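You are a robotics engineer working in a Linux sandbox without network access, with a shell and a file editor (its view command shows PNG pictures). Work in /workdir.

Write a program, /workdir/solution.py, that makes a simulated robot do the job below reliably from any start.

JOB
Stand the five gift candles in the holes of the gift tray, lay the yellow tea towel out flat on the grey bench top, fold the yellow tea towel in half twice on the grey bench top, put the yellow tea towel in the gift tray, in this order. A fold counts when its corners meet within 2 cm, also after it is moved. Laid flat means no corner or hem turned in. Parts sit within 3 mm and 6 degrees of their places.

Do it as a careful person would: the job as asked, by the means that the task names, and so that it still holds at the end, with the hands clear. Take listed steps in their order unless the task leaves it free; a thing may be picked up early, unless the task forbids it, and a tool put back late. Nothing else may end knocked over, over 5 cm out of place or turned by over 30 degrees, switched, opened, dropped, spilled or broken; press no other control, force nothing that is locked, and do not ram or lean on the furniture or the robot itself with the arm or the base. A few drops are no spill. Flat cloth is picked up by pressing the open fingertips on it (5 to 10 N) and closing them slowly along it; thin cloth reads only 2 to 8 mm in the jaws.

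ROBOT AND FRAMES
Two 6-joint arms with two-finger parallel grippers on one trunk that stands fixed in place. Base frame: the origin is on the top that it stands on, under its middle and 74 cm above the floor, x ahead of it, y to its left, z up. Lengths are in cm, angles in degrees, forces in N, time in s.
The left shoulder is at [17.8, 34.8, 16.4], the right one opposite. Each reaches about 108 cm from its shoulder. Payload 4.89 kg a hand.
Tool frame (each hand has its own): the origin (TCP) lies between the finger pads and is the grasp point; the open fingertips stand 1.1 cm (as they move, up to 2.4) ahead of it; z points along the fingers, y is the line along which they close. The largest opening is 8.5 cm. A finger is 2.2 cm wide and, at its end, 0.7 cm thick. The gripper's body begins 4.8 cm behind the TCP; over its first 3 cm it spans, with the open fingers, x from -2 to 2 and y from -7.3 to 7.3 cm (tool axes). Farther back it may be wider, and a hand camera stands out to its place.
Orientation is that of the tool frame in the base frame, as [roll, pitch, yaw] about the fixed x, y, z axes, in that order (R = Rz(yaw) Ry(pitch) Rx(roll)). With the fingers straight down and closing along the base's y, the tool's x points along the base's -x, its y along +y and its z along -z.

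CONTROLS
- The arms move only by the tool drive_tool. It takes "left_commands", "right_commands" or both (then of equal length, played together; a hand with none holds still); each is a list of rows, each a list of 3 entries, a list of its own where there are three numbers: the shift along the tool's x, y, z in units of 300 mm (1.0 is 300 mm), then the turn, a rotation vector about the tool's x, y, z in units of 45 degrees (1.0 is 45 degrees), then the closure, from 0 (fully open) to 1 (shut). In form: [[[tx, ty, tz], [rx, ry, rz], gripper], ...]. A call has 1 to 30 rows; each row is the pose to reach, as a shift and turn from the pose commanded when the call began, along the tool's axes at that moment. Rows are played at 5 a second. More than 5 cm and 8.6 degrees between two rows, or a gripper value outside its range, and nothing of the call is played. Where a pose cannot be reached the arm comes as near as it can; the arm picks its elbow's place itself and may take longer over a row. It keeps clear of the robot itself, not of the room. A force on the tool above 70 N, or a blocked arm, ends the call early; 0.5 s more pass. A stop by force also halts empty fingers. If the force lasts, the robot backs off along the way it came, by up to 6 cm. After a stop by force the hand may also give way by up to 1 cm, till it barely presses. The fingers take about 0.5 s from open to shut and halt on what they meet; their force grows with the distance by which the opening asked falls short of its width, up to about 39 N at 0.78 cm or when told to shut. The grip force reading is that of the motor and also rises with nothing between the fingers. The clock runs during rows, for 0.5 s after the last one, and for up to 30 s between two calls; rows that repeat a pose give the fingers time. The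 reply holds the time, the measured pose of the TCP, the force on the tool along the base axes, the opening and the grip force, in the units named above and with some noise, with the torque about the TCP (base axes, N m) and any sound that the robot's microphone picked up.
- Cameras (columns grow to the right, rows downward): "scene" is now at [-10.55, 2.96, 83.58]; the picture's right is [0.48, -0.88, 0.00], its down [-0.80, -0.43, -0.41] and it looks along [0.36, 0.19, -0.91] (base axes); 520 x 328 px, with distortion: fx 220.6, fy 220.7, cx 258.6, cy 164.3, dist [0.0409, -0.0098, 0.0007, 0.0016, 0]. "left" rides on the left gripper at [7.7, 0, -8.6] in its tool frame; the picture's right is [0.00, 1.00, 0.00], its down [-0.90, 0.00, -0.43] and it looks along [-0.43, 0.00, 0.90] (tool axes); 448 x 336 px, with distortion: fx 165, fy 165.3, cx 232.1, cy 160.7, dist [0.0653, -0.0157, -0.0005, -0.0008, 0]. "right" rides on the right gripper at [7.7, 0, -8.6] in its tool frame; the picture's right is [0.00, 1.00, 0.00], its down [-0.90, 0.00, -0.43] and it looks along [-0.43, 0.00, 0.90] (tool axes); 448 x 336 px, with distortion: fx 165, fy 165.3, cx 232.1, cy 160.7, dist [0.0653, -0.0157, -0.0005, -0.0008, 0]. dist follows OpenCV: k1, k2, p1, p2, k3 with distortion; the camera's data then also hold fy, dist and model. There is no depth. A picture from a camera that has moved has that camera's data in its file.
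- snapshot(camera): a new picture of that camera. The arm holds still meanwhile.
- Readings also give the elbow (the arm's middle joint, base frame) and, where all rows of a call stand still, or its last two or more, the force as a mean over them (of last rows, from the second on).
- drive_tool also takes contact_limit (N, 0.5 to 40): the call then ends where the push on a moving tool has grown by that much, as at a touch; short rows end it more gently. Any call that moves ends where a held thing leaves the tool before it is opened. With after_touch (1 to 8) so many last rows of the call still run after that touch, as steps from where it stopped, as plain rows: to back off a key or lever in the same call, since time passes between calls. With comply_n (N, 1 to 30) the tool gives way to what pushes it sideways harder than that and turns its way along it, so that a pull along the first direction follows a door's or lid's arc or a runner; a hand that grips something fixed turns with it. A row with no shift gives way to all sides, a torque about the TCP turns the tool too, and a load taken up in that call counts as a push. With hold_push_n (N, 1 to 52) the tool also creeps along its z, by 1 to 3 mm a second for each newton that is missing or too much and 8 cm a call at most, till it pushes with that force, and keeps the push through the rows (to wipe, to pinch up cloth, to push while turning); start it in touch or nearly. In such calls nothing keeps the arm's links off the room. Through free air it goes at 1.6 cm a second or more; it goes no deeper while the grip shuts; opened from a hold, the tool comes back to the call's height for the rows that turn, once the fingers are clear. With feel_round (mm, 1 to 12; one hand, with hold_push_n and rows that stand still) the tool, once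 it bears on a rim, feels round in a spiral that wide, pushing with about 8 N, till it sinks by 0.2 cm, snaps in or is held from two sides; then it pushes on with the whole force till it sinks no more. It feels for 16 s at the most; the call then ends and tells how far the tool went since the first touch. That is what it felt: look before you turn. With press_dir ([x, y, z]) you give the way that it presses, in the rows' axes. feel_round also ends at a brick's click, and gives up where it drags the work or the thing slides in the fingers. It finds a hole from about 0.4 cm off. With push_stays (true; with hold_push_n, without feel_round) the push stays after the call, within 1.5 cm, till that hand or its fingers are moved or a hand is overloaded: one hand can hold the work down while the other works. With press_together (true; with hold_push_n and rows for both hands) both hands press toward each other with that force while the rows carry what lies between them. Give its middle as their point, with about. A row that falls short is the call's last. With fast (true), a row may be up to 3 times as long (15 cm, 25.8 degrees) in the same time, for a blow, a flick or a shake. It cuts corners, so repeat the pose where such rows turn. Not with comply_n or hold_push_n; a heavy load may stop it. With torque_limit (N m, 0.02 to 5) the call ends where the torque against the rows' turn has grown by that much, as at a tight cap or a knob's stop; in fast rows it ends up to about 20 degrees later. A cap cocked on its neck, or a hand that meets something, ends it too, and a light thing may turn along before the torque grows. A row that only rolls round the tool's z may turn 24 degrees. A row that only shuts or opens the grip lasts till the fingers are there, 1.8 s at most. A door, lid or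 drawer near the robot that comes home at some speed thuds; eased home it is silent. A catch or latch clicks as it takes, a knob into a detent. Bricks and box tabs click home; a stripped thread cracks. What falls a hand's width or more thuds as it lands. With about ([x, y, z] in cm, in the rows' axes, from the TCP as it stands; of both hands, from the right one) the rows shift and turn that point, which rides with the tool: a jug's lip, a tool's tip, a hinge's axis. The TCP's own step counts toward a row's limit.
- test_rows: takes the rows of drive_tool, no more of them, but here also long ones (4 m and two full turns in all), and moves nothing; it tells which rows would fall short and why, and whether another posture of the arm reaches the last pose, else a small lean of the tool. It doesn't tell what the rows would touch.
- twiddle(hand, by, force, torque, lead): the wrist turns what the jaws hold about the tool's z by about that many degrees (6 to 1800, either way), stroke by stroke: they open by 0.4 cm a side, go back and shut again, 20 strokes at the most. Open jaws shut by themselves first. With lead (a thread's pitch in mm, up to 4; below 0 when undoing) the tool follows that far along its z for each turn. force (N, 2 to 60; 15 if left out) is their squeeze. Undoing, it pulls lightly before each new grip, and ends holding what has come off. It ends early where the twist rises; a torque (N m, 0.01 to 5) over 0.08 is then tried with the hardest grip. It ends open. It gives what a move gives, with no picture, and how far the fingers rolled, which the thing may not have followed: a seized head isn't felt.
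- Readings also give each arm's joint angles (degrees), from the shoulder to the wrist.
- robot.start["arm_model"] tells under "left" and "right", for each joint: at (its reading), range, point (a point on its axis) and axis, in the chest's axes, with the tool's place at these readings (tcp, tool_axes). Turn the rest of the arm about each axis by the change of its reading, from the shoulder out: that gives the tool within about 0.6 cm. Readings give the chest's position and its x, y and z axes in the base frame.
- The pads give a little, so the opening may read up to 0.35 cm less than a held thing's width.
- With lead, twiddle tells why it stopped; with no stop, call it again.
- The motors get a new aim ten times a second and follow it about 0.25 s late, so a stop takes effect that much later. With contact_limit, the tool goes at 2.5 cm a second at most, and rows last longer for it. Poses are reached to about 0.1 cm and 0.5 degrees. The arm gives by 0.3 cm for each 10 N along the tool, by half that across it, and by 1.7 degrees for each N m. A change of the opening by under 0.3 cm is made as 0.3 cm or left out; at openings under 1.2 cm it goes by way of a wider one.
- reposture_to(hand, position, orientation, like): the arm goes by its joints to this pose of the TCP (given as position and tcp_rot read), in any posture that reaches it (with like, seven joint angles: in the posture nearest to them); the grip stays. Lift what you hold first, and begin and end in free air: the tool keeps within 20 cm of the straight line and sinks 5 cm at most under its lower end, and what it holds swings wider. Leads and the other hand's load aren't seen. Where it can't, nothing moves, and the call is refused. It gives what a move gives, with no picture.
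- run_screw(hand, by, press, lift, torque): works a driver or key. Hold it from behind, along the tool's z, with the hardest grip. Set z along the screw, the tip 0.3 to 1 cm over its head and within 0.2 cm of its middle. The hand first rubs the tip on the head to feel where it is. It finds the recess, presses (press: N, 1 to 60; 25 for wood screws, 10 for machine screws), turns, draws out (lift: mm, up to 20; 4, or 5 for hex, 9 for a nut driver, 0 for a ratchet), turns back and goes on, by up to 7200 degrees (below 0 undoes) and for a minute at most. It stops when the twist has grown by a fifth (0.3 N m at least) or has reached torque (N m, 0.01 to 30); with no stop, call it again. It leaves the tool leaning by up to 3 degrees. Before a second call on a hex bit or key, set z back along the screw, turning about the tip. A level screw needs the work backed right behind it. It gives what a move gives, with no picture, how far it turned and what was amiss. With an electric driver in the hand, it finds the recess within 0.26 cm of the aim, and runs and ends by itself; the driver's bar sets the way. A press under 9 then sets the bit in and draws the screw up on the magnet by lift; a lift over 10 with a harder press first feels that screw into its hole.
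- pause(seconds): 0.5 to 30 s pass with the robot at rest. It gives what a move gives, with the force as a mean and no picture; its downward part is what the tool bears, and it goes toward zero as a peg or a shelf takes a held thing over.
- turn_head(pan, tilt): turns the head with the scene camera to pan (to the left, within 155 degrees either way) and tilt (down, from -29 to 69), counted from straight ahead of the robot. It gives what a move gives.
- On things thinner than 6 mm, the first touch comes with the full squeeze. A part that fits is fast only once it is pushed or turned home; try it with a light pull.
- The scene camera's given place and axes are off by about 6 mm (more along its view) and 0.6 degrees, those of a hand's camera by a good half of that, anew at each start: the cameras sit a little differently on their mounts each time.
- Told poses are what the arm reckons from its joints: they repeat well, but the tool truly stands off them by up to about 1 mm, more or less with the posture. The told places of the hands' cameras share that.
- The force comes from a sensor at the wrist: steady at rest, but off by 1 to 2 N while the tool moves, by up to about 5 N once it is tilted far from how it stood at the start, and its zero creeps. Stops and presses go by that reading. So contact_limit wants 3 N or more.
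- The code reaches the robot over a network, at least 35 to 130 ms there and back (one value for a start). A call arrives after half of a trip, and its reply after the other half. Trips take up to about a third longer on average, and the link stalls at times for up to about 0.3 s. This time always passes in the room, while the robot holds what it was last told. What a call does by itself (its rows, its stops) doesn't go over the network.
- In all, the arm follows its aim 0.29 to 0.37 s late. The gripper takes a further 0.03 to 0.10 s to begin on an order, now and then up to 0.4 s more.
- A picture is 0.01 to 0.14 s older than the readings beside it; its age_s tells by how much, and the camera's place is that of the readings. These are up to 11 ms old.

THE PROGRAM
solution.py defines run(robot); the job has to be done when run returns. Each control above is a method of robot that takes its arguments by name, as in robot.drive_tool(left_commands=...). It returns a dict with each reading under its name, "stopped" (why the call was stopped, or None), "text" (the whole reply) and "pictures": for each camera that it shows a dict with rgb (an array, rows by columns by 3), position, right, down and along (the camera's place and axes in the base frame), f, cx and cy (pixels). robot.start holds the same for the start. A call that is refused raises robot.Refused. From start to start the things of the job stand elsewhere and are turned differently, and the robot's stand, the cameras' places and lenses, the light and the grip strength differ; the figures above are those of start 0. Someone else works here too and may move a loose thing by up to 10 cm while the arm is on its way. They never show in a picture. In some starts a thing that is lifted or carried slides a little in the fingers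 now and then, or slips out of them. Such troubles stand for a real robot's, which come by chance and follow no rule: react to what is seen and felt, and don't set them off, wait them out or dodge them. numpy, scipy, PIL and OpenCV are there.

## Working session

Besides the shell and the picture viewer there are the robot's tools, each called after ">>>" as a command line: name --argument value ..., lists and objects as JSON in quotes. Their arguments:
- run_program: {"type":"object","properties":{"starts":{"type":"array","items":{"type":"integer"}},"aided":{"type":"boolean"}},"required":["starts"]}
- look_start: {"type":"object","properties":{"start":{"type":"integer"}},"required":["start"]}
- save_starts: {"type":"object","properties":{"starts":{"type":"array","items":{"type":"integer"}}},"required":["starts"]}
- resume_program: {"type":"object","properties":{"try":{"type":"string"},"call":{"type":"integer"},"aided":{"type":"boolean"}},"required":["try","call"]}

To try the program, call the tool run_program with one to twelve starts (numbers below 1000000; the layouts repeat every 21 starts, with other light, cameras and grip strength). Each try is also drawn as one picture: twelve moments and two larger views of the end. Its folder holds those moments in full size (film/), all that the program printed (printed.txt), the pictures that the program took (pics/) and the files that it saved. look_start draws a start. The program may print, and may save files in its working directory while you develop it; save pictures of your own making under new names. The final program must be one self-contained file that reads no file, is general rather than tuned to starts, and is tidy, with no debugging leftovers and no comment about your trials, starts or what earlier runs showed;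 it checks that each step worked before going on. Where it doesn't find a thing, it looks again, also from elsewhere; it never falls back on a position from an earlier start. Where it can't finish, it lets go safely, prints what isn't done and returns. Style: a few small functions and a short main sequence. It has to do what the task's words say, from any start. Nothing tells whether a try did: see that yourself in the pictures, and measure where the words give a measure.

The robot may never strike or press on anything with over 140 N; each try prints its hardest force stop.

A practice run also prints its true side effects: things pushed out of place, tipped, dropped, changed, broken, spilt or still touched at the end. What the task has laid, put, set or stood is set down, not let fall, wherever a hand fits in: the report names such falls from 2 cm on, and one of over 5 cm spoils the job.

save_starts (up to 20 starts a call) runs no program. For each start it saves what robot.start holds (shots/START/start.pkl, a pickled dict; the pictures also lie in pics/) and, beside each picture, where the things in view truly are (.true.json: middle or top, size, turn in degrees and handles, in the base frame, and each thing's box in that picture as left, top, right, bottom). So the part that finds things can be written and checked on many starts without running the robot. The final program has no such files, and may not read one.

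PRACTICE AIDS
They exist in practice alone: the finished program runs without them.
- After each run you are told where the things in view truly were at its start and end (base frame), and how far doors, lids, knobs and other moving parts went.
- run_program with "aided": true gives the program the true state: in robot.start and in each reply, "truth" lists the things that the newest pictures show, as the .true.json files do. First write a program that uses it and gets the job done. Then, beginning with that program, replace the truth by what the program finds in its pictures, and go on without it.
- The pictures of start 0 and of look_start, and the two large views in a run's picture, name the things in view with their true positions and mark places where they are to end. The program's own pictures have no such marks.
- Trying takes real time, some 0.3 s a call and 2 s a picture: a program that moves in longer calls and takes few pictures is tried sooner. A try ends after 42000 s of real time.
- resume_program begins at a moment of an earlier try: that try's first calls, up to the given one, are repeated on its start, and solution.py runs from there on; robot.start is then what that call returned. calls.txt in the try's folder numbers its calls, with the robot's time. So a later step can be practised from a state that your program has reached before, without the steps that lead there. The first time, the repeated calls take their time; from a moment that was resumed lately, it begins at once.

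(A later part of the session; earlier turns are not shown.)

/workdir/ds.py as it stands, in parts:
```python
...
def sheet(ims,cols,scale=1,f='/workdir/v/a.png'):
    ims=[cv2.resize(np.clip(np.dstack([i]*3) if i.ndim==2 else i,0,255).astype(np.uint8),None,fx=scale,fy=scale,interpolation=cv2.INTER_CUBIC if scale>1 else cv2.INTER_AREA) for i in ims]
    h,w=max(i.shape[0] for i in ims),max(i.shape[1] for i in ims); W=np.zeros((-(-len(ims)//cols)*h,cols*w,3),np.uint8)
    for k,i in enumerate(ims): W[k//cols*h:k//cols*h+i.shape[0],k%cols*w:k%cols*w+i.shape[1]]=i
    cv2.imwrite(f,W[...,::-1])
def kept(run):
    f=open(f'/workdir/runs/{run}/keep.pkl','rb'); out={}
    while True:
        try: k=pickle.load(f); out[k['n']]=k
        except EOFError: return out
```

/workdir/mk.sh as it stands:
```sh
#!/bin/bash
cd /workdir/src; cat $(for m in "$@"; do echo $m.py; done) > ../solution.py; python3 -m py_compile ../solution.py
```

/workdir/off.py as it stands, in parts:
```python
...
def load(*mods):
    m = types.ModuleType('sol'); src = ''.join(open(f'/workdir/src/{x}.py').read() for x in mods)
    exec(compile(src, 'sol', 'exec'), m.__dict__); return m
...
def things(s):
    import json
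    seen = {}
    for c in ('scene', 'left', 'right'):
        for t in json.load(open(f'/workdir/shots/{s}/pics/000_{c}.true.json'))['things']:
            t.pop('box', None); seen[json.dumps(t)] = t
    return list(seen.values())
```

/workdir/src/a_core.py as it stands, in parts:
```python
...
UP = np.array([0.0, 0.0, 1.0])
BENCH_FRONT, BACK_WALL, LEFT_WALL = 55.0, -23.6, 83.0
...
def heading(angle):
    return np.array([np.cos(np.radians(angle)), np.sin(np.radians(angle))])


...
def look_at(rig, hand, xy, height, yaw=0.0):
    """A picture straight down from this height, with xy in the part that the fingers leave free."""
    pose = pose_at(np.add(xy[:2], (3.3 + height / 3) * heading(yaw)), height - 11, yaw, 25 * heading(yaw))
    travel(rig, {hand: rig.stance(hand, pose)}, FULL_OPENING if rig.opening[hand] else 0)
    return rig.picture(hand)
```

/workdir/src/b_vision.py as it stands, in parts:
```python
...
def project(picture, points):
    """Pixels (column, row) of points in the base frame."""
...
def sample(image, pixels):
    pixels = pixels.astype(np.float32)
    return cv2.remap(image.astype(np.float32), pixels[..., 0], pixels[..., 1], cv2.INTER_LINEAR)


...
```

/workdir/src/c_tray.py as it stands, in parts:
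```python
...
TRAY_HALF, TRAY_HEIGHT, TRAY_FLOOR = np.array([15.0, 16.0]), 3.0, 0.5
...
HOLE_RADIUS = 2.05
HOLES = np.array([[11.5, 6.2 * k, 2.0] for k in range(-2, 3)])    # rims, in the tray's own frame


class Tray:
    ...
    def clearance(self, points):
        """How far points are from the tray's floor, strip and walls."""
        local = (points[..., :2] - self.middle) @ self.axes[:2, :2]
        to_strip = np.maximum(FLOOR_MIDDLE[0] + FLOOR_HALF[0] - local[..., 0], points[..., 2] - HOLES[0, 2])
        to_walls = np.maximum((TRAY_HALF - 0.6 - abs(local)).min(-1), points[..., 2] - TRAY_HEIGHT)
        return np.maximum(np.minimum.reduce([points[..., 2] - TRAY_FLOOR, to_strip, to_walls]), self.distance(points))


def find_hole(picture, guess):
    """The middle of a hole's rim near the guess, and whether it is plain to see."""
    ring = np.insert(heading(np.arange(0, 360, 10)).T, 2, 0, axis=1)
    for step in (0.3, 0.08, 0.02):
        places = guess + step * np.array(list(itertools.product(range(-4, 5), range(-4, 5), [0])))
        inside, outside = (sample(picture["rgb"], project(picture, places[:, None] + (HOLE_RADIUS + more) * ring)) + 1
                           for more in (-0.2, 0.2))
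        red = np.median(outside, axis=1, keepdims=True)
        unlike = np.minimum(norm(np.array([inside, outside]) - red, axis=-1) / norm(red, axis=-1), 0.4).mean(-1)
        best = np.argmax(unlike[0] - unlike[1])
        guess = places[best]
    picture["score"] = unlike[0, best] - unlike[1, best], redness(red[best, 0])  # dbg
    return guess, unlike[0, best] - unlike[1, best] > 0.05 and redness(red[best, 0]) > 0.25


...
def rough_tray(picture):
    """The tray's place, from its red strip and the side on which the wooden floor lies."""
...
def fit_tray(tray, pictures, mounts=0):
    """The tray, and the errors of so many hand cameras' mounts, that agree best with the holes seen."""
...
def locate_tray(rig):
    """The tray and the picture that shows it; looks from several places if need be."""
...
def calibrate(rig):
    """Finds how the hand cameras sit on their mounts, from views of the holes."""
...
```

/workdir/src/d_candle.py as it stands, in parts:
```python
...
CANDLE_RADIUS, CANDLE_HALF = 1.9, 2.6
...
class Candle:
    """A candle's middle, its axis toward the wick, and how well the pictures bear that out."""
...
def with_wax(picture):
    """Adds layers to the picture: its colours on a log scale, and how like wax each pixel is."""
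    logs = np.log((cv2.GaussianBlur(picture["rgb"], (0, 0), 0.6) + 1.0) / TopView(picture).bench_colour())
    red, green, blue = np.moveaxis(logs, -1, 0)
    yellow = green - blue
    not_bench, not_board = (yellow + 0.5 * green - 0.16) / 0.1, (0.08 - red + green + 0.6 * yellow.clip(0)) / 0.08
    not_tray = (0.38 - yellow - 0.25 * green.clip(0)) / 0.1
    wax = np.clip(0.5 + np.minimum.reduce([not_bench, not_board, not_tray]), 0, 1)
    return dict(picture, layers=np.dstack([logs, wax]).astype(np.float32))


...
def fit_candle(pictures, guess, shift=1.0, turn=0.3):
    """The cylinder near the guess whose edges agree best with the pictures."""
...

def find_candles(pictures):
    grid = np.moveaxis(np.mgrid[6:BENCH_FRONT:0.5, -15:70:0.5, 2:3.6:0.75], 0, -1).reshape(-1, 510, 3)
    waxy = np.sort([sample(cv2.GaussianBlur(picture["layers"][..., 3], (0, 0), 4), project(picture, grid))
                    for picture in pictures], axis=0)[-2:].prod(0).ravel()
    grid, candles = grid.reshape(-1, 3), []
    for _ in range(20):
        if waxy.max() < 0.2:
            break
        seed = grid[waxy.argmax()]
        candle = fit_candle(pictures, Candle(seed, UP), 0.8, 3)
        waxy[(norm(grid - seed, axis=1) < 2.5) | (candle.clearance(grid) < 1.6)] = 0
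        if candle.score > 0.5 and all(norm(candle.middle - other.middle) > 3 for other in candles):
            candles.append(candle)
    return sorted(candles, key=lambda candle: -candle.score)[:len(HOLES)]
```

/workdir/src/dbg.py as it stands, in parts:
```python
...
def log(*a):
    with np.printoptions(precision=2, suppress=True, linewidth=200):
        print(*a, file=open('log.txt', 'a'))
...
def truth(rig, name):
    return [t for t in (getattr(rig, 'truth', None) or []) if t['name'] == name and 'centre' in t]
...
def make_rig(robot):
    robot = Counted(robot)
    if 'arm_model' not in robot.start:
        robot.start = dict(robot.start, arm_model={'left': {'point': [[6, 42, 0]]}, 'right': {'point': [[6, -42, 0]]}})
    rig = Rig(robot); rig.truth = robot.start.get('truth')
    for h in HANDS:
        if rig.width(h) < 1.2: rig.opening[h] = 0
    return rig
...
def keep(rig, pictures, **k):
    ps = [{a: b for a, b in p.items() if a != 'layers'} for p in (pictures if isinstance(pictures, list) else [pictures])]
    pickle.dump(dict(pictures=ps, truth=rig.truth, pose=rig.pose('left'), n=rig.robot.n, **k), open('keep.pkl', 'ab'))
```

```bash
cd /workdir && cat src/e_towel.py
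```

```text
# ---------------------------------------------------------------- seeing the towel

TOWEL_LENGTH, TOWEL_WIDTH = 49.6, 34.6
LANE = -15.7        # y of the middle of the strip of bench between the tray and the right arm
NEAR_LIMIT = 5.2    # x of the towel's near hem when it just clears the robot
OVERHANG = 2.5      # how far an edge stands out over the bench's front to be taken by its faces
INSET = 1.6         # how far from the side a corner is held


class Towel:
    """The towel's outline in one picture, or the part of it that lies around a place."""

    def __init__(self, picture, tray, around=None):
        self.view = view = TopView(picture, 0.2)
        red, green, blue = np.moveaxis(view.balanced(), -1, 0)
        self.yellowness = (green - blue) / (green + 0.03)
        yellow = (self.yellowness > 0.26) & (green > 0.55 * red) & (green < 1.1 * red)
        yellow &= ~view.covered_by(tray.box(0.5)) & (view.xy[..., 0] < BENCH_FRONT + 12)
        if around is not None:
            yellow &= norm(view.xy - around, axis=-1) < 7
        yellow = cv2.morphologyEx(yellow.astype(np.uint8), cv2.MORPH_OPEN, disc(1))
        labels, count = ndimage.label(cv2.morphologyEx(yellow, cv2.MORPH_CLOSE, disc(1.4 * view.SCALE)))
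        sizes = ndimage.sum(yellow, labels, range(1, count + 1))
        if count == 0 or sizes.max() < 5 * view.SCALE ** 2:
            raise Failed("the towel is not in view")
        self.mask = ndimage.binary_fill_holes(labels == 1 + sizes.argmax())
        self.area, self.middle = self.mask.sum() / view.SCALE ** 2, view.xy[self.mask].mean(0)
        cells = cv2.findContours(self.mask.astype(np.uint8), cv2.RETR_EXTERNAL, cv2.CHAIN_APPROX_NONE)[0][0][:, 0]
        self.outline = view.xy[cells[:, 1], cells[:, 0]]
        slope = np.tensordot([1, 1j], np.gradient(self.yellowness), 1)
        inside = ndimage.distance_transform_edt(self.mask) > view.SCALE
        self.skew = wrap(np.angle(np.sum(slope[inside] ** 2), deg=True) / 2, 90)
        self.far, self.near = (np.array([self.corner(self.skew + a), self.corner(self.skew - a)]) for a in (45, 135))

    def tip(self, toward):
        """The point of the outline that lies farthest toward a bearing."""
        return self.outline[np.argmax(self.outline @ heading(toward))]

    def corner(self, toward):
        """The square corner that points toward a bearing."""
        near = self.outline[norm(self.outline - self.tip(toward), axis=1) < 3.5]
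        return sum(np.max(near @ heading(a)) * heading(a) for a in (toward - 45, toward + 45))

    def misfit(self, length, width):
        """How far the outline is from a whole rectangle of this length along x and this width."""
        sides = [*(norm(self.far - self.near, axis=1) - length),
                 *(norm(np.diff([self.far, self.near], axis=1), axis=2)[:, 0] - width)]
        blunt = [norm(self.outline - corner, axis=1).min() for corner in (*self.far, *self.near)]
        log("misfit", np.array(sides), np.array(blunt), (self.area - length * width) / (length + width))  # dbg
        return np.abs([*sides, *blunt, (self.area - length * width) / (length + width)]).max()

    def covers(self, xy):
        return sample(self.mask, self.view.cells(xy)[None, None]).item() > 0.5

    def edge_from(self, toward, sense):
        """Points of the outline with their outward bearings, going round from a tip; sense 1 is clockwise."""
        start = np.argmax(self.outline @ heading(toward))
        points = self.outline[(start - sense * np.arange(len(self.outline) // 2)) % len(self.outline)]
        return [(a, bearing(b - a) + 90 * sense) for a, b in zip(points[5::3], points[30::3])]


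def survey_towel(rig, tray):
    park(rig, "left")
    towel = Towel(look_at(rig, "right", (32, LANE), 54), tray)
    show_towel(rig, towel, "survey", *towel.far, *towel.near)  # dbg
    return towel


# ---------------------------------------------------------------- sliding the towel

def skimming(pose, opening, gap):
    """The pose raised or lowered so that its lowest fingertip is `gap` above the bench."""
    return at_height(pose, gap + abs(tool_axes(pose)[2]) @ [1.1, opening / 2 + 0.7, finger_reach(opening)])


def press_on(rig, poses):
    """Sets the fingertips down on what lies under them."""
    rig.move({hand: skimming(pose, rig.opening[hand], 0.9) for hand, pose in poses.items()}, step=2)
    rig.move({hand: rig.pose(hand) for hand in poses}, least=7, hold_push_n=7)


def slide(rig, places, pivot, *steps):
    """Moves the cloth under the fingertips; a step is (where the pivot goes, how far the cloth is turned by then)."""
    stops = np.array([[*pivot, 0]] + [[*xy, turn] for xy, turn in steps])
    stops = np.concatenate([np.linspace(a, b, 2 + int(abs(b - a)[2] / 15)) for a, b in zip(stops, stops[1:])])
    paths = {}
    for hand, place in places.items():
        arm = place - pivot
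        paths[hand] = np.array([pose_at(xy + norm(arm) * heading(bearing(arm) + turn), 2, turn - stops[-1, 2] / 2)
                                for *xy, turn in stops])
        paths[hand][:, 3] = max(rig.stance(hand, pose, [0])[3] for pose in paths[hand])
    rig.move({hand: rig.stance(hand, at_height(path[0], 11)) for hand, path in paths.items()}, 6)
    press_on(rig, {hand: path[0] for hand, path in paths.items()})
    rig.move({hand: path[1:] + rig.pose(hand) - path[0] for hand, path in paths.items()}, step=0.6, hold_push_n=8)
    rig.move({hand: rig.stance(hand, shifted(rig.pose(hand), 6 * UP)) for hand in paths})


def pull_in(rig, tray):
    """Slides the towel square onto the bench, with the fingertips off its middle as far as the turn needs."""
    for _ in range(4):
        towel = survey_towel(rig, tray)
        hem, out = towel.near.mean(0), towel.tip(0)[0] - BENCH_FRONT
        if out < 0.2 or out < 1.2 and hem[0] < NEAR_LIMIT + 0.7:
            break
        goal, turn, inward = np.array([NEAR_LIMIT, LANE]), -towel.skew, 7
        if towel.area < 800 or abs(turn) > 20 or hem[0] < NEAR_LIMIT + 0.7:
            hem, turn, inward = towel.middle, 0, 0
            goal = np.array([hem[0] - 9, LANE])
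        aside = np.clip(4.5 * turn / norm(goal - hem), -11, 11)
        hand = "right" if aside > -2 else "left"
        if hand == "left":
            park(rig, "right")
        slide(rig, {hand: hem + inward * heading(-turn) + aside * heading(90 - turn)}, hem, (goal, turn))
    return towel


def push_out(rig, tray):
    """Slides the towel until its far edge stands out over the bench's front."""
    for _ in range(4):
        towel = survey_towel(rig, tray)
        left, right = towel.far
        if abs(towel.far[:, 0] - BENCH_FRONT - OVERHANG).max() < 0.6 and abs(left[1] + 1.5) < 4.5:
            return towel
        goal = (BENCH_FRONT + OVERHANG + 0.1, np.clip(left[1], -2, 1.5))
        slide(rig, {"left": left - (8, 3), "right": right - (8, -3)}, left, (goal, 90 - bearing(left - right)))
    raise Failed("the towel does not slide to the bench's edge")


def turn_folded(rig, towel):
    """Gives the once folded towel a quarter turn."""
    slide(rig, {"left": towel.middle + (-8, 11), "right": towel.middle + (8, -11)}, towel.middle,
          ((38, -19), -20), ((38, -19), -50), ((BENCH_FRONT + OVERHANG - TOWEL_WIDTH / 2, -13), -90 - towel.skew))


# ---------------------------------------------------------------- holding the towel

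def hem_pose(rig, hand, xy, z, pitch, ahead=0.0, opening=0.0):
    """The pose with the wrist tipped toward `ahead` by about `pitch`, and the lower fingertip at xy and z."""
    for more in (0, 8, -8, 16, -16, 24, -24, 32, -32, 40):
        pose = pose_at(xy, z, ahead - 90 * SIDE[hand], (pitch + more) * heading(ahead))
        _, across, along = tool_axes(pose).T
        pose = shifted(pose, -SIDE[hand] * opening / 2 * across - finger_reach(opening) * along)
        if rig.margin(hand, pose) > 0.3:
            return pose
    raise Failed(f"the {hand} hand can't hold the towel at {np.round(xy)}")


def fingertips(rig):
    return np.array([rig.pose(hand)[:3] + finger_reach(0) * tool_axes(rig.pose(hand))[:, 2] for hand in HANDS])


def span_of(rig):
    return norm(np.subtract(*fingertips(rig)))


def carry(rig, paths, step, **options):
    if rig.move(paths, step=step, **options) and not options or min(map(rig.width, paths)) < 0.08:
        raise Failed("the towel is not in the fingers")
    if step < 1.6 and len(paths) > 1: rig.picture("right"); log_towel(rig, "carry")  # dbg


def carry_edge(rig, origin, steps, ahead=0.0, span=None, step=1.5, **options):
    """Moves both hands side by side, facing `ahead`; a step is (way ahead from the origin, height, pitch)."""
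    aside = (span or span_of(rig)) / 2 * heading(ahead + 90)
    carry(rig, {hand: [hem_pose(rig, hand, origin + way * heading(ahead) + SIDE[hand] * aside, z, pitch, ahead)
                       for way, z, pitch in steps] for hand in HANDS}, step, **options)


def slip_out(rig, ahead, *shifts):
    """Lifts the upper fingers and draws the lower ones away; a shift is (way ahead, way up)."""
    tips = dict(zip(HANDS, fingertips(rig)))
    pitch = {hand: rig.pose(hand)[3:5] @ heading(ahead) for hand in HANDS}
    for part in ([(0, 0)], shifts):
        rig.move({hand: [hem_pose(rig, hand, tip[:2] + way * heading(ahead), tip[2] + up, pitch[hand], ahead, 3)
                         for way, up in part] for hand, tip in tips.items()}, 3, step=1.2, least=4)
    rig.picture("right"); log_towel(rig, "slip_out")  # dbg


def take_far_edge(rig, tray):
    """Takes the far corners by their faces, from outside the bench; gives the length of cloth in the jaws."""
    corners = dict(zip(HANDS, push_out(rig, tray).far))

    def poses(*places, opening=7):
        return {hand: [hem_pose(rig, hand, (BENCH_FRONT + out, corner[1] - INSET * SIDE[hand]), z, 50, 0, opening)
                       for out, z in places] for hand, corner in corners.items()}

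    rig.move(poses((2, 9), (5.5, 2), (5.5, -3.5)), 7)
    rig.move(poses((1, -3.5), (0.8, -1.5), (0.7, 0.3)), step=1.2)
    rig.move(poses((0.5, 0.3), opening=0), 0, least=12, settle=1)
    log("widths", [rig.width(hand) for hand in HANDS])  # dbg
    return (corners["left"][0] + corners["right"][0]) / 2 - BENCH_FRONT - 1.1


def hang(rig, xy, length, clearance=1.5):
    """Lifts the held edge until the cloth hangs still above xy."""
    carry_edge(rig, fingertips(rig).mean(0)[:2], [(0, 6, 40)], step=2.5)
    carry_edge(rig, xy, [(0, length - 8, 0)], step=2.5)
    carry_edge(rig, xy, [(0, length + clearance, 0)], step=0.8)
    rig.pause(1.5)


def lay_down(rig, landing, length, ahead=0.0, floor=0.0, pitches=(0, 20)):
    """Lowers the hanging cloth while moving ahead, so that it lies flat from the landing place on."""
    places = (0, length + 1.5), (2, length), (8, length - 4), (length - 2, 6), (length, 1.1)
    steps = [(way, floor + z, np.interp(way, (0, length - 2), pitches)) for way, z in places]
    carry_edge(rig, landing, steps, ahead)


# ---------------------------------------------------------------- spreading the towel

def pinch_pose(rig, hand, tray, towel, toward):
    """The first place along the edge from a tip with room for one finger on the cloth and one beside it."""
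    for place, outward in towel.edge_from(toward, SIDE[hand]):
        inner, outer = place - 3.6 * heading(outward), place + heading(outward)
        if towel.covers(inner) and inner[0] < BENCH_FRONT - 2.5 and min(map(tray.distance, (inner, outer))) > 2:
            yaw = wrap(outward, 360 if abs(wrap(outward)) < 115 else 180) - 90 * SIDE[hand]
            for lean in (0, 15, -15, 30, -30):
                pose = pose_at((inner + outer) / 2, 2.5, yaw, lean * heading(yaw))
                if rig.margin(hand, pose) > 0.5:
                    return place, pose, inner - outer
    raise Failed(f"the {hand} hand can't get at the towel's edge")


def pinch_tip(rig, hand, tray, towel, toward):
    """Holds the cloth down with one finger and scoops its edge up with the other."""
    place, pose, stroke = pinch_pose(rig, hand, tray, towel, toward)
    rig.move({hand: rig.stance(hand, at_height(pose, 11))}, norm(stroke))
    near = Towel(rig.picture(hand), tray, place)
    moved = min(near.outline - place, key=norm)
    show_towel(rig, near, "near", place, place + moved)  # dbg
    if norm(moved) > 2.5:
        raise Failed("the towel's edge is not where it was")
    press_on(rig, {hand: shifted(pose, moved)})
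    rig.move({hand: shifted(rig.pose(hand), stroke / 2)}, 0, least=14, settle=2, hold_push_n=7)
    log("pinch", hand, rig.pose(hand), "->", rig.width(hand))  # dbg
    carry(rig, {hand: shifted(rig.pose(hand), 0.6 * UP)}, 1)


def stretch(rig):
    """Lifts the towel clear of the bench and draws it taut between the hands; gives their distance."""
    carry_edge(rig, (40, LANE), [(2, 18, 0), (0, 51, 0)], span=span_of(rig) - 1, step=3)
    carry_edge(rig, (40, LANE), [(0, 51, 0)], span=58, step=0.5, contact_limit=3.5)
    log("span", span_of(rig))  # dbg
    return span_of(rig) - 1


def drag_on(rig, span):
    """Lowers the towel in front of the bench and draws it on over the edge, which strokes it open."""
    end = np.interp(span, (34, 44), (21, 26))
    steps = (62, 51, 0), (62, 20, 0), (48, 14, 0), (32, 8, 0)
    carry_edge(rig, (0, max(LANE, span / 2 - 39)), steps, span=span, step=2.5)
    carry_edge(rig, (end, LANE), [(4, 7, 0), (0, 1.5, 0)], span=min(span, 36), step=2.5)
    slip_out(rig, 0, (-2.5, 0), (1, 2), (1, 8))


def spread_towel(rig, tray):
    for attempt in range(4):
        towel = pull_in(rig, tray)
        if towel.misfit(TOWEL_LENGTH, TOWEL_WIDTH) < 1.2:
            return
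        if towel.area > 1300 and norm(np.subtract(*towel.far)) > TOWEL_WIDTH - 4:
            length = TOWEL_LENGTH - take_far_edge(rig, tray)
            hang(rig, (22, LANE), length)
        else:
            for hand, toward in (("right", -45), ("left", 45)) if attempt else (("right", -20), ("left", 90)):
                pinch_tip(rig, hand, tray, towel, toward)
            span, length = stretch(rig), TOWEL_LENGTH - 3.5
            if not 29 < span < 35:
                drag_on(rig, span)
                continue
            carry_edge(rig, (22, LANE), [(0, 51, 0)], span=span)
        lay_down(rig, (22, LANE), length)
        slip_out(rig, 0, (3, 2), (0, 8))
    raise Failed("the towel does not lie flat")


# ---------------------------------------------------------------- folding the towel

def fold(rig, tray, length):
    """Takes up the far edge, lays the lower half down toward the robot and the upper half back on it."""
    held = take_far_edge(rig, tray)
    free, radius = length - held, length / 2 - held - 0.6
    hem = np.array([50.5, fingertips(rig)[:, 1].mean()])
    carry_edge(rig, hem, [(6, 6, 40), (9, free - 12, 0), (10, free + 1, 0), (10, free - 6, 0)], step=2)
    carry_edge(rig, hem, [(-11, free - 5, 0)], step=1.2)
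    arc = [(*(radius * heading(angle) - (length / 2, -0.2)), pitch)
           for angle, pitch in ((95, 10), (78, 10), (60, 10), (42, 32), (25, 50))]
    for steps in arc[:3], [*arc[3:], (-held - 1, 1.4, 50)]:
        left, right = (Towel(rig.picture(hand), tray, hem + (0, SIDE[hand] * span_of(rig) / 2)).corner(45 * SIDE[hand])
                       for hand in HANDS)
        log("under", left, right)  # dbg
        hem, ahead = (left + right) / 2, bearing(left - right) - 90
        carry_edge(rig, hem, steps, ahead, step=1.2)
    slip_out(rig, ahead, (4, 0), (4, 7))


def put_in_tray(rig, tray):
    length = TOWEL_WIDTH / 2 - take_far_edge(rig, tray)
    ahead = wrap(tray.yaw + 45, 180) - 45
    landing = tray.points([-2.9, 0, 0])[:2] - 10.3 * heading(ahead)
    carry_edge(rig, fingertips(rig).mean(0)[:2], [(0, 6, 40), (-8, length + 8, 30)], step=2)
    carry_edge(rig, (42, 3), [(0, length + 8, 30)], ahead / 2)
    carry_edge(rig, landing, [(2, length + 8, 30), (1, length + 2.5, 30)], ahead)
    lay_down(rig, landing, length, ahead, 0.5, (30, 30))
    slip_out(rig, ahead, (2, 1), (2.5, 9))
```

```bash
cd /workdir && cat ds.py; cat /tmp/cd.py; cat /tmp/pl.py; cat off.py; cat lq.sh sv.py zp.py lg.py; ls runs | tail -20; cat runs/025_start22/log.txt | grep -v '^   \.' | head -60
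```

```text
import pickle, glob, numpy as np, cv2
DS={int(f.split('start')[1].split('/')[0]):pickle.load(open(f,'rb')) for f in sorted(glob.glob('/workdir/runs/024_*/views.pkl'))}
def true(D,name):
    return list({tuple(t['centre']):t for p in D.values() if p for t in p['truth'] if t['name']==name and 'centre' in t}.values())
def sheet(ims,cols,scale=1,f='/workdir/v/a.png'):
    ims=[cv2.resize(np.clip(np.dstack([i]*3) if i.ndim==2 else i,0,255).astype(np.uint8),None,fx=scale,fy=scale,interpolation=cv2.INTER_CUBIC if scale>1 else cv2.INTER_AREA) for i in ims]
    h,w=max(i.shape[0] for i in ims),max(i.shape[1] for i in ims); W=np.zeros((-(-len(ims)//cols)*h,cols*w,3),np.uint8)
    for k,i in enumerate(ims): W[k//cols*h:k//cols*h+i.shape[0],k%cols*w:k%cols*w+i.shape[1]]=i
    cv2.imwrite(f,W[...,::-1])
def kept(run):
    f=open(f'/workdir/runs/{run}/keep.pkl','rb'); out={}
    while True:
        try: k=pickle.load(f); out[k['n']]=k
        except EOFError: return out
import sys,time; sys.path.insert(0,'/workdir')
from ds import *
import off
from numpy.linalg import norm
m=off.load('a_core','dbg','b_vision','c_tray','d_candle')
np.set_printoptions(precision=2,suppress=True,linewidth=200)
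DS=pickle.load(open('/workdir/v/cal.pkl','rb')); ims=[]; errs=[]
for s,D in DS.items():
    ps=[m.with_wax(D[k]) for k in sys.argv[1]]; t0=time.time(); cs=m.find_candles(ps); T=true(D,'gift candle'); out=[]
    for c in cs[:5]:
        t=min(T,key=lambda t:norm(t['centre']-c.middle)); w=m.wick_up(ps,c); errs.append([*(c.middle-t['centre']),w.tilt-t['tilt']])
        out.append(f"{c.score:.2f}/{norm(c.middle-t['centre']):.2f}/{w.tilt:.0f}:{t['tilt']}"+(f"/w{max(c.wick):.2f}:{min(c.wick):.2f}" if t['tilt']>5 else ''))
        if t['tilt']>5:
            p=min(D.values(),key=lambda p:norm(p['position']-c.middle-[7,0,0])); im=cv2.resize(p['rgb'],None,fx=3,fy=3,interpolation=cv2.INTER_CUBIC)
            for q in m.project(p,m.candle_edges(p['position'],w.middle[None],w.axis[None],0)[0]): cv2.circle(im,(int(q[0]*3+1.5),int(q[1]*3+1.5)),1,(255,0,0),-1)
            q=m.project(p,w.middle+4*w.axis)*3; cv2.circle(im,(int(q[0]),int(q[1])),3,(0,255,0),-1)
            q=(m.project(p,w.middle)*3).astype(int); ims.append(im[max(0,q[1]-110):q[1]+110,q[0]-110:q[0]+110])
    print(s,f'{time.time()-t0:.1f}s',*out,'| false',np.array([c.score for c in cs[5:8]]),len(cs))
print(np.mean(errs,0),np.std(errs,0)); sheet(ims,7,0.85)
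import sys,os,time; sys.path.insert(0,'/workdir'); os.chdir('/tmp')
from dry import *
m=off.load('a_core','dbg','b_vision','c_tray','d_candle','d_handle'); m.log=lambda *a:None
np.set_printoptions(precision=0,suppress=True,linewidth=200)
rig=m.make_rig(Kin())
for s in map(int,sys.argv[1:]):
    T=off.things(s); t=[x for x in T if x['name']=='gift tray' and 'centre' in x][0]; tray=m.Tray(t['centre'],t['yaw']); cs=[]
    for c in T:
        if c['name']=='gift candle':
            p=np.array(c['centre']); b=180 if c['tilt']<30 else 90 if p[1]>45 else -90
            if abs(p[1]-56.4)<.1: b=155
            if abs(p[1]-30.1)<.1: b=177
            cs.append(m.Candle(p,np.r_[np.sin(np.radians(c['tilt']))*m.heading(b),np.cos(np.radians(c['tilt']))]))
    holes=list(tray.holes); loose=list(cs); out=[]; t0=time.time()
    while loose and len(out)<12:
        try: c,sl=m.plan_candle(rig,tray,holes,cs,loose,[])
        except m.Failed: out.append(f'FAIL {[(c.middle,round(c.tilt)) for c in loose]}'); break
        cs.remove(c); loose.remove(c); e,p=m.best_pose(rig,c,sl,[tray]+cs,m.GRASP_OPENING); e2,q,g=m.best_setting(rig,tray,holes,sl,cs); cs.append(g)
        n=len(holes); holes=[h for h in holes if np.linalg.norm((h-g.middle)[:2])>1]
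        if n==len(holes): loose.append(g)
        out.append(f"{c.tilt:.0f}/{sl[0]}({e:.1f},{e2:.1f})"+('S' if n==len(holes) else ''))
    print(s,f'{(time.time()-t0)/len(out):.1f}s',*out)
import pickle, sys, types
def load(*mods):
    m = types.ModuleType('sol'); src = ''.join(open(f'/workdir/src/{x}.py').read() for x in mods)
    exec(compile(src, 'sol', 'exec'), m.__dict__); return m
class Fake:
    def __init__(self, s=0): self.start = pickle.load(open(f'/workdir/shots/{s}/start.pkl', 'rb'))
def things(s):
    import json
    seen = {}
    for c in ('scene', 'left', 'right'):
        for t in json.load(open(f'/workdir/shots/{s}/pics/000_{c}.true.json'))['things']:
            t.pop('box', None); seen[json.dumps(t)] = t
    return list(seen.values())
#!/bin/bash
for r in "$@"; do echo "== $r"; grep -v '^   \. \|^   ! ' runs/$r/log.txt | sed 's/ real [0-9]*//; s/, /,/g' | cut -c1-190; done
import sys,glob
from mont import mont
f=[x for r in sys.argv[3:] for x in sorted(glob.glob(f'runs/{r}' if r.endswith('png') else f'runs/{r}/d0*.png'))]
mont(f,'v/a.png',int(sys.argv[1]),float(sys.argv[2]),[x.split('start')[1][:-4] for x in f])
import sys
from PIL import Image
run=sys.argv[1]; box=tuple(map(int,sys.argv[2].split(','))); sc=float(sys.argv[3]); cols=int(sys.argv[4]); fs=sys.argv[5:]
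import glob
al=sorted(glob.glob(f'runs/{run}/pics/*.png'))
w,h=int((box[2]-box[0])*sc),int((box[3]-box[1])*sc)
W=Image.new('RGB',(cols*w,-(-len(fs)//cols)*h))
for i,f in enumerate(fs):
    W.paste(Image.open(al[int(f)]).crop(box).resize((w,h),Image.LANCZOS),((i%cols)*w,(i//cols)*h))
W.save('v/a.png')
import sys,re
f=sys.argv[1]; a=int(sys.argv[2]) if len(sys.argv)>2 else 0; b=int(sys.argv[3]) if len(sys.argv)>3 else 9999
n=0
for l in open(f'runs/{f}/log.txt'):
    m=re.match(r'   \. (\d+) t=(\S+) (\w+) \[(.*?)\] F \[(.*?)\] w (\S+) (\S+)',l)
    if m:
        n=int(m[1]); p=[float(x) for x in m[4].split()]
        l=f"{n} {float(m[2]):.0f}s {m[3][0]} {p[0]:.1f},{p[1]:.1f},{p[2]:.2f} {p[3]:.0f},{p[4]:.0f},{p[5]:.0f} F{m[5].replace(' ','')} w{m[6]} {m[7]}\n"
    if a<=n<=b and not l.startswith('   ! '): print(l[:220].strip())
021_start17
021_start3
021_start9
022_start3
023_start3
024_start22
024_start23
024_start26
024_start28
024_start29
024_start30
024_start31
024_start33
024_start35
024_start38
025_start22
025_start24
025_start31
025_start33
025_start34
mount {'left': array([ 0.31,  0.3 ,  0.39, -0.24, -0.06, -0.09]), 'right': array([-0.16,  0.18,  0.31,  0.37, -0.08,  0.07])}
# survey 25 48.2 [35.29 21.22] -85.7 0 [0.86 0.86 0.85 0.73 0.72]
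plan [49.77 48.44  3.58] 1 hold (0, 1.5) 7.4
  pick 27 [ 0.14 -0.   -0.08] 1:0 s0.72 [ 0.07  0.   -0.18] 2:0 s0.70
  close score [0.68]
  goal [29.97  9.29  3.1 ] [0. 0. 1.] [29.97  9.29  5.6  -0.   -0.   90.  ]
  held 33 [-0.06 -0.01 -0.25] 0:0 s0.00 [-0.52 -0.01  0.64] 3:0 s0.53
  hole [ 0.    0.06 -1.1 ] (np.float32(0.3462923), np.float64(0.735105037689209))
   ! stopped in row 14 (left hand): the force on the to
  above 0.23000000000000043 [ 0.  -0.4  0.4]
# survey 46 89.3 [35.31 21.22] -85.8 0 [0.86 0.82 0.81 0.78 0.55]
plan [43.06 47.6   3.51] 1 hold (0, 1.5) 7.4
  pick 48 [ 0.06 -0.1  -0.01] 1:0 s0.86 [ 0.03 -0.11 -0.18] 2:0 s0.81
  close score [0.77]
  goal [29.98  9.29  3.1 ] [0. 0. 1.] [29.98  9.29  5.6  -0.   -0.   90.  ]
  held 54 [-0.07 -0.01 -0.23] 0:1 s0.00 [-0.5   0.    0.63] 3:1 s0.53
  hole [ 0.06  0.76 -1.1 ] (np.float32(0.1676819), np.float64(-0.09718084335327148))
   ! stopped in row 11 (left hand): the force on the to
  above 2.24 [ 0.5 -1.1  2. ]
   !! the left tool went since the first touch: [0.19, 0.53, 0.01]
# survey 68 147.2 [35.31 21.26] -85.8 0 [0.85 0.83 0.78 0.52]
plan [36.26 46.83  3.24] 3 hold (0, 1.5) 7.4
  pick 70 [0.12 0.04 0.26] 3:0 s0.83 [ 0.07 -0.04  0.01] 1:0 s0.87
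  close score [0.64]
  goal [29.98  9.33  3.1 ] [0. 0. 1.] [29.98  9.33  5.6  -0.   -0.   90.  ]
  held 76 [-0.08  0.06 -0.04] 0:0 s0.00 [-0.74 -0.01  0.74] 0:0 s0.47
  hole [ 0.02  0.1  -1.1 ] (np.float32(0.1301508), np.float64(0.32807064056396484))
   ! stopped in row 11 (left hand): the force on the to
  above 2.25 [ 0.7 -0.3  1.5]
   !! the left tool went since the first touch: [-0.57, 0.18, 0.03]
# survey 90 204.4 [35.3  21.25] -85.8 0 [0.87 0.73 0.53 0.53 0.5 ]
plan [29.56 45.87  3.5 ] 1 hold (15, 1.5) 7.3
  pick 92 [ 0.08 -0.1   0.02] 1:0 s0.87 [-0.01 -0.08 -0.02] 1:0 s0.84
  close score [0.79]
  goal [29.95  9.33  3.1 ] [0. 0. 1.] [30.02  9.58  5.57  3.88 14.49 75.  ]
  held 98 [-0.1   0.09 -0.07] 0:0 s0.00 [-0.23  0.16  0.37] 7:0 s0.74
  hole [ 0.62 -1.04 -1.1 ] (np.float32(0.0626159), np.float64(-0.20837068557739258))
   ! stopped in row 9 (left hand): the force on the too
  above 2.4340741737109317 [ 0.7 -1.3  1.5]
   !! the left tool went since the first touch: [0.6, -0.06, 0.02]
# survey 112 261.8 [35.12 20.98] -85.3 0 [0.86 0.54 0.53]
plan [23.82 46.47  3.55] 3 hold (15, 1.5) 7.2
  pick 114 [ 0.09 -0.04 -0.03] 3:0 s0.86 [-0.01 -0.11 -0.08] 1:0 s0.80
  close score [0.95]
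  goal [29.87  9.02  3.1 ] [0. 0. 1.] [29.94  9.27  5.57  3.88 14.49 75.  ]
  held 120 [-0.01  0.01 -0.13] 0:0 s0.00 [-0.94  0.28  0.27] 20:0 s0.89
  hole [-1.24 -1.22 -1.1 ] (np.float32(0.06534019), np.float64(-0.1692957878112793))
   ! stopped in row 10 (left hand): the force on the to
  above 2.3540741737109316 [ 0.2 -2.8  2. ]
   !! the left tool went since the first touch: [0.62, -0.03, 0.02]
# survey 134 320.0 [34.75 20.44] -84.6 0 [0.76 0.54 0.53 0.52]
plan [32.3   1.36  2.08] 46 hold (-15, 1.5) 6.4
  pick 136 [0.71 0.32 0.28] 46:90 s0.76 [0.28 0.27 0.23] 46:90 s0.63
  close score [0.6]
   ! stopped in row 6 (left hand): the force on the too
TROUBLE the way to the candle is blocked
# survey 147 344.6 [34.76 20.45] -84.7 0 [0.76 0.56 0.51]
plan [14.25 61.66  2.17] 66 hold (-15, 1.5) 5.6
  pick 149 [18.43 40.51 33.11] 66:0 s0.51 [22.   41.42 32.97] 29:0 s0.52
  close score [0.58]
```

```bash
cd /workdir && cat > /tmp/s1.py <<'E'
import sys; sys.path.insert(0,'/workdir')
from ds import *
import off
m=off.load('a_core','dbg','b_vision','c_tray','d_candle')
ims=[]
for r in ('025_start22','025_start31'):
    K=kept(r); S=[k for k in K.values() if len(k['pictures'])==4]
    k=S[1]
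    for p in k['pictures']: ims.append(p['rgb'][:200])
    for p in k['pictures']: ims.append(m.with_wax(p)['layers'][:200,:,3]*255)
sheet(ims,4,1.0)
E
python3 /tmp/s1.py
```

```text
(no output)
```

View /workdir/v/a.png

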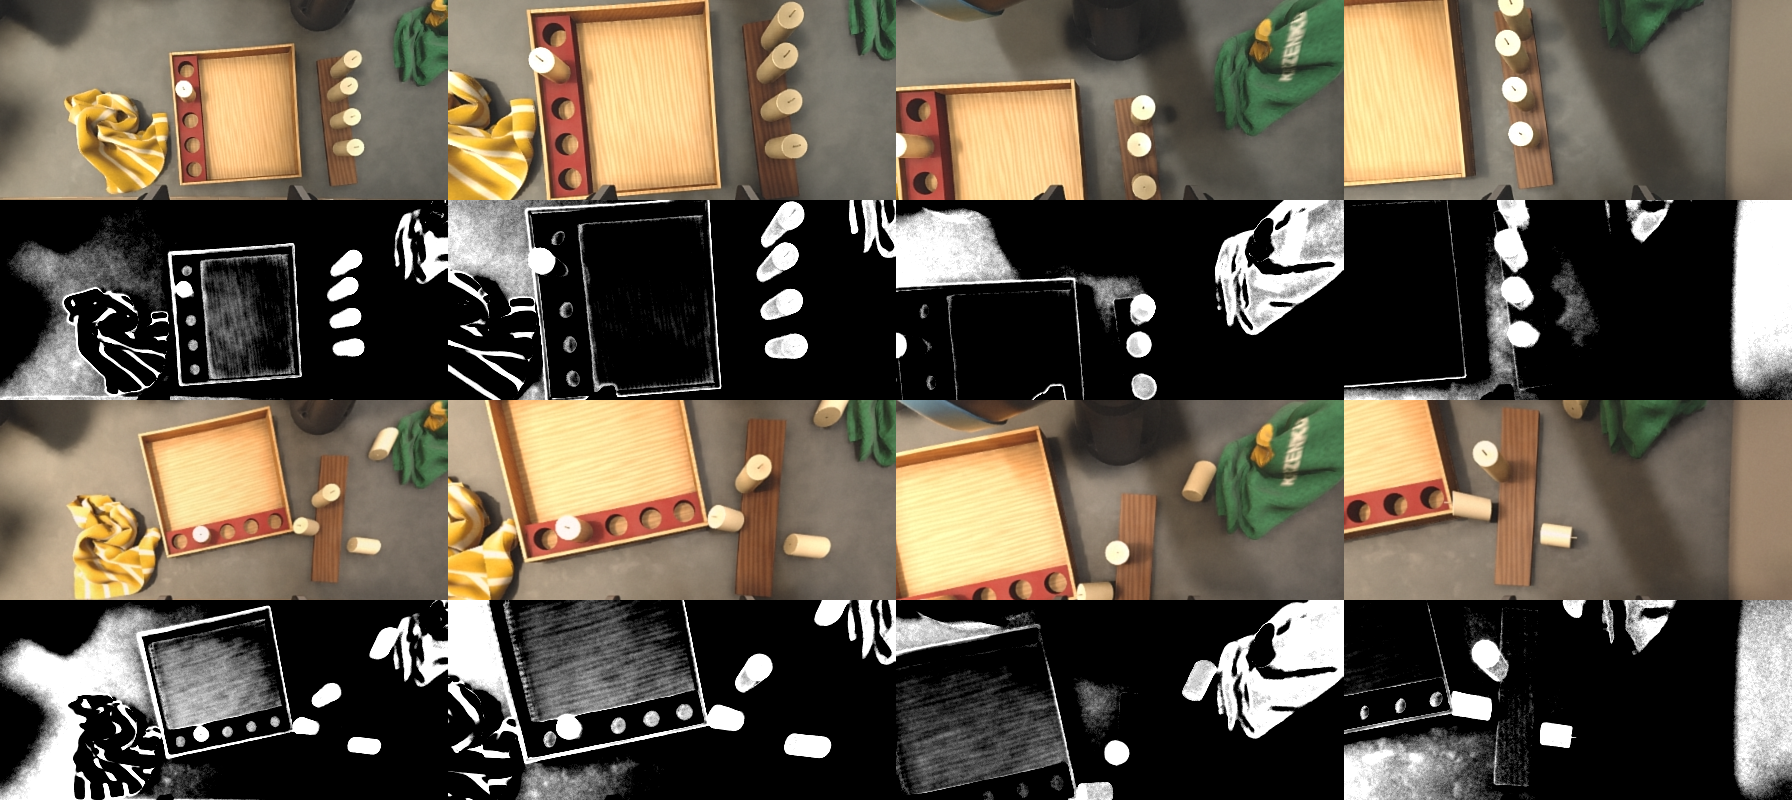

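```bash
cd /workdir && cat > /tmp/s2.py <<'E'
import sys; sys.path.insert(0,'/workdir')
from ds import *
from numpy.linalg import norm
import off
np.set_printoptions(precision=2,suppress=True,linewidth=200)
m=off.load('a_core','dbg','b_vision','c_tray','d_candle')
ring=np.insert(m.heading(np.arange(0,360,10)).T,2,0,axis=1)
R={'seated':[], 'free':[], 'other':[]}
for r in (22,24,31,33,34):
    K=kept(f'025_start{r}'); S=[k for k in K.values() if len(k['pictures'])==4]
    for k in S[:4]:
        ps=[m.with_wax(p) for p in k['pictures']]
        try: tray=m.fit_tray(m.rough_tray(ps[0]),ps)[0]
        except m.Failed: print('fail'); continue
        out=[]
        for h in tray.holes:
            top=h+3.7*m.UP+1.4*ring
            w=[np.quantile(m.sample(p['layers'][...,3],m.project(p,top[None])),0.2) for p in ps]
            out.append(np.sort(w)[-2:])
        print(r,k['n'],*out)
E
python3 /tmp/s2.py
```

```text
22 25 [0. 0.] [0. 0.] [0. 0.] [0. 0.] [0. 0.]
22 46 [0. 0.] [1. 1.] [0. 0.] [0. 0.] [0. 0.]
22 68 [0. 0.] [0.   0.11] [0. 0.] [0. 0.] [0. 0.]
22 90 [0. 0.] [0.   0.29] [0. 0.] [0. 0.] [0. 0.]
24 25 [0. 0.] [0. 0.] [0. 0.] [0. 0.] [0. 0.]
24 46 [0. 0.] [1. 1.] [0. 0.] [0. 0.] [0. 0.]
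24 68 [0. 0.] [0.64 0.78] [0. 0.] [0. 0.] [0. 0.]
24 90 [0. 0.] [0.76 0.9 ] [0. 0.] [0. 0.] [0. 0.]
31 25 [0. 0.] [0. 0.] [0. 0.] [0. 0.] [0. 0.]
31 46 [0. 0.] [1. 1.] [0. 0.] [0. 0.] [0. 0.]
31 68 [0. 0.] [0.74 0.8 ] [0. 0.] [0. 0.] [0. 0.]
31 90 [0.   0.01] [0.9  0.97] [0. 0.] [0. 0.] [0. 0.]
33 25 [0. 0.] [0. 0.] [0. 0.] [0. 0.] [0. 0.]
33 46 [0. 0.] [1. 1.] [0. 0.] [0. 0.] [0. 0.]
33 67 [1. 1.] [1. 1.] [0. 0.] [0. 0.] [0. 0.]
33 89 [1. 1.] [0.41 0.7 ] [0. 0.] [0. 0.] [0. 0.]
34 25 [0. 0.] [0. 0.] [0. 0.] [0. 0.] [0. 0.]
34 46 [0. 0.] [1. 1.] [0. 0.] [0. 0.] [0. 0.]
34 67 [1. 1.] [1. 1.] [0. 0.] [0. 0.] [0. 0.]
34 89 [1. 1.] [0.99 1.  ] [1. 1.] [0. 0.] [0. 0.]
```

```bash
cd /workdir && python3 - <<'E'
import re
p='src/d_candle.py'; s=open(p).read()
s=s.replace('''    not_tray = (0.38 - yellow - 0.25 * green.clip(0)) / 0.1
    wax = np.clip(0.5 + np.minimum.reduce([not_bench, not_board, not_tray]), 0, 1)''','''    not_tray, not_green = (0.38 - yellow - 0.25 * green.clip(0)) / 0.1, (red - green + 0.25) / 0.1
    wax = np.clip(0.5 + np.minimum.reduce([not_bench, not_board, not_tray, not_green]), 0, 1)''')
s=s[:s.index('def find_candles')]+'''def is_filled(pictures, hole):
    """Whether at least two pictures show a candle's top right above this hole."""
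    top = np.r_[hole[:2], TRAY_FLOOR + 2 * CANDLE_HALF] + 1.3 * RING[None]
    if 0: pass  # dbg
    return sum(np.quantile(sample(picture["layers"][..., 3], project(picture, top)), 0.25) > 0.4 for picture in pictures) > 1


def standing_in_tray(place):
    return Candle(np.r_[place[:2], TRAY_FLOOR + CANDLE_HALF], UP)


def find_loose(pictures, tray, seated):
    """The candles other than the seated ones."""
    grid = np.moveaxis(np.mgrid[4:BENCH_FRONT:0.5, -15:70:0.5, 2:3.6:0.75], 0, -1).reshape(-1, 510, 3)
    waxy = np.sort([sample(cv2.GaussianBlur(picture["layers"][..., 3], (0, 0), 3), project(picture, grid))
                    for picture in pictures], axis=0)[-2:].prod(0)
    candles = []
    for _ in range(30):
        if waxy.max() < 0.1:
            break
        seed = grid.reshape(-1, 3)[waxy.argmax()]
        candle = fit_candle(pictures, Candle(seed, UP), 0.8, 3)
        waxy[(norm(grid - seed, axis=-1) < 2.5) | (candle.clearance(grid) < 1.6)] = 0
        if min(tray.clearance(candle.middle), candle.middle[2]) > 1.3 and candle.score > 0.35:
            candles.append(candle)
    loose = []
    for candle in sorted(candles, key=lambda candle: -candle.score):
        if all(norm(candle.middle - other.middle) > 3.2 for other in seated + loose):
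            loose.append(candle)
    log("  scores", np.array([c.score for c in loose[:7]]))  # dbg
    return loose[:len(HOLES) - len(seated)]
'''
s=s.replace("    if 0: pass  # dbg\n","")
open(p,'w').write(s)
p='src/c_tray.py'; s=open(p).read()
s=s.replace('''    ring = np.insert(heading(np.arange(0, 360, 10)).T, 2, 0, axis=1)
''','').replace("more) * ring","more) * RING").replace('''own frame
''','''own frame
RING = np.insert(heading(np.arange(0, 360, 10)).T, 2, 0, axis=1)
''',1)
open(p,'w').write(s)
E
cat > src/x10.py <<'E'
def run(robot):
    rig = make_rig(robot)
    calibrate(rig); log('mount', rig.mount)
    tray, overview = locate_tray(rig)
    ps = [overview] + [look_at(rig, 'left', xy, 47) for xy in ((34, 37), (34, 54))]
    keep(rig, ps, kind='survey'); T = truth(rig, 'gift candle')
    for t in T:
        c = np.array(t['centre'])
        try:
            ps = [look_at(rig, 'left', (c[0] - 5, np.clip(c[1], 5, 56) + d), 26) for d in (-8, 8)]
            keep(rig, ps, kind='close', target=t)
        except Failed as e: log('FAILED', e, c)
E
./mk.sh a_core dbg b_vision c_tray d_candle x10; python3 - <<'E'
import sys; sys.path.insert(0,'/workdir')
import off
for s in range(21):
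    T=off.things(s); t=[x for x in T if x['name']=='gift tray' and 'centre' in x][0]
    print(s,[round(x) for x in t['centre'][:2]],round(t['yaw']),[(round(c['centre'][0]),round(c['centre'][1]),c['tilt']) for c in T if c['name']=='gift candle' and c['tilt']>5])
E
```

```text
0 [33, 19] 99 []
1 [35, 21] -86 []
2 [31, 19] -105 [(30, 53, 90)]
3 [30, 10] 60 [(44, 37, 90), (38, 53, 90), (32, 37, 90), (17, 30, 90)]
4 [30, 16] 108 []
5 [33, 17] -178 [(47, 50, 90), (19, 51, 90)]
6 [37, 16] 95 [(43, 35, 90), (42, 52, 90), (51, 36, 90), (30, 35, 90)]
7 [31, 15] 129 [(20, 42, 19)]
8 [33, 16] 13 [(50, 52, 90), (33, 36, 90), (19, 45, 20)]
9 [33, 18] 13 [(38, 52, 90), (41, 39, 46), (28, 37, 90), (23, 53, 90)]
10 [27, 16] 12 [(42, 52, 90), (37, 38, 54), (18, 56, 90)]
11 [35, 18] 10 []
12 [31, 17] 110 [(28, 37, 90)]
13 [33, 18] 107 [(42, 53, 90), (17, 52, 90)]
14 [35, 19] 88 [(19, 52, 90)]
15 [33, 16] 78 [(19, 53, 90)]
16 [30, 18] 80 []
17 [30, 20] 101 [(36, 53, 90)]
18 [35, 15] 89 []
19 [26, 17] 15 []
20 [34, 20] 89 []
```

```bash
cd /workdir && ls runs | tail -3 && tail -15 solution.py && grep -n "def " src/d_candle.py
```

```text
025_start31
025_start33
025_start34
            loose.append(candle)
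    log("  scores", np.array([c.score for c in loose[:7]]))  # dbg
    return loose[:len(HOLES) - len(seated)]
def run(robot):
    rig = make_rig(robot)
    calibrate(rig); log('mount', rig.mount)
    tray, overview = locate_tray(rig)
    ps = [overview] + [look_at(rig, 'left', xy, 47) for xy in ((34, 37), (34, 54))]
    keep(rig, ps, kind='survey'); T = truth(rig, 'gift candle')
    for t in T:
        c = np.array(t['centre'])
        try:
            ps = [look_at(rig, 'left', (c[0] - 5, np.clip(c[1], 5, 56) + d), 26) for d in (-8, 8)]
            keep(rig, ps, kind='close', target=t)
        except Failed as e: log('FAILED', e, c)
13:    def __init__(self, middle, axis, score=0.0):
17:    def clearance(self, points):
23:def with_wax(picture):
34:def candle_edges(eye, middles, axes, grow):
48:def candle_scores(picture, middles, axes, band=1.2):
56:def fit_candle(pictures, guess, shift=1.0, turn=0.3):
69:def wick_evidence(picture, middle, axis):
79:def wick_up(pictures, candle):
87:def is_filled(pictures, hole):
93:def standing_in_tray(place):
97:def find_loose(pictures, tray, seated):
```

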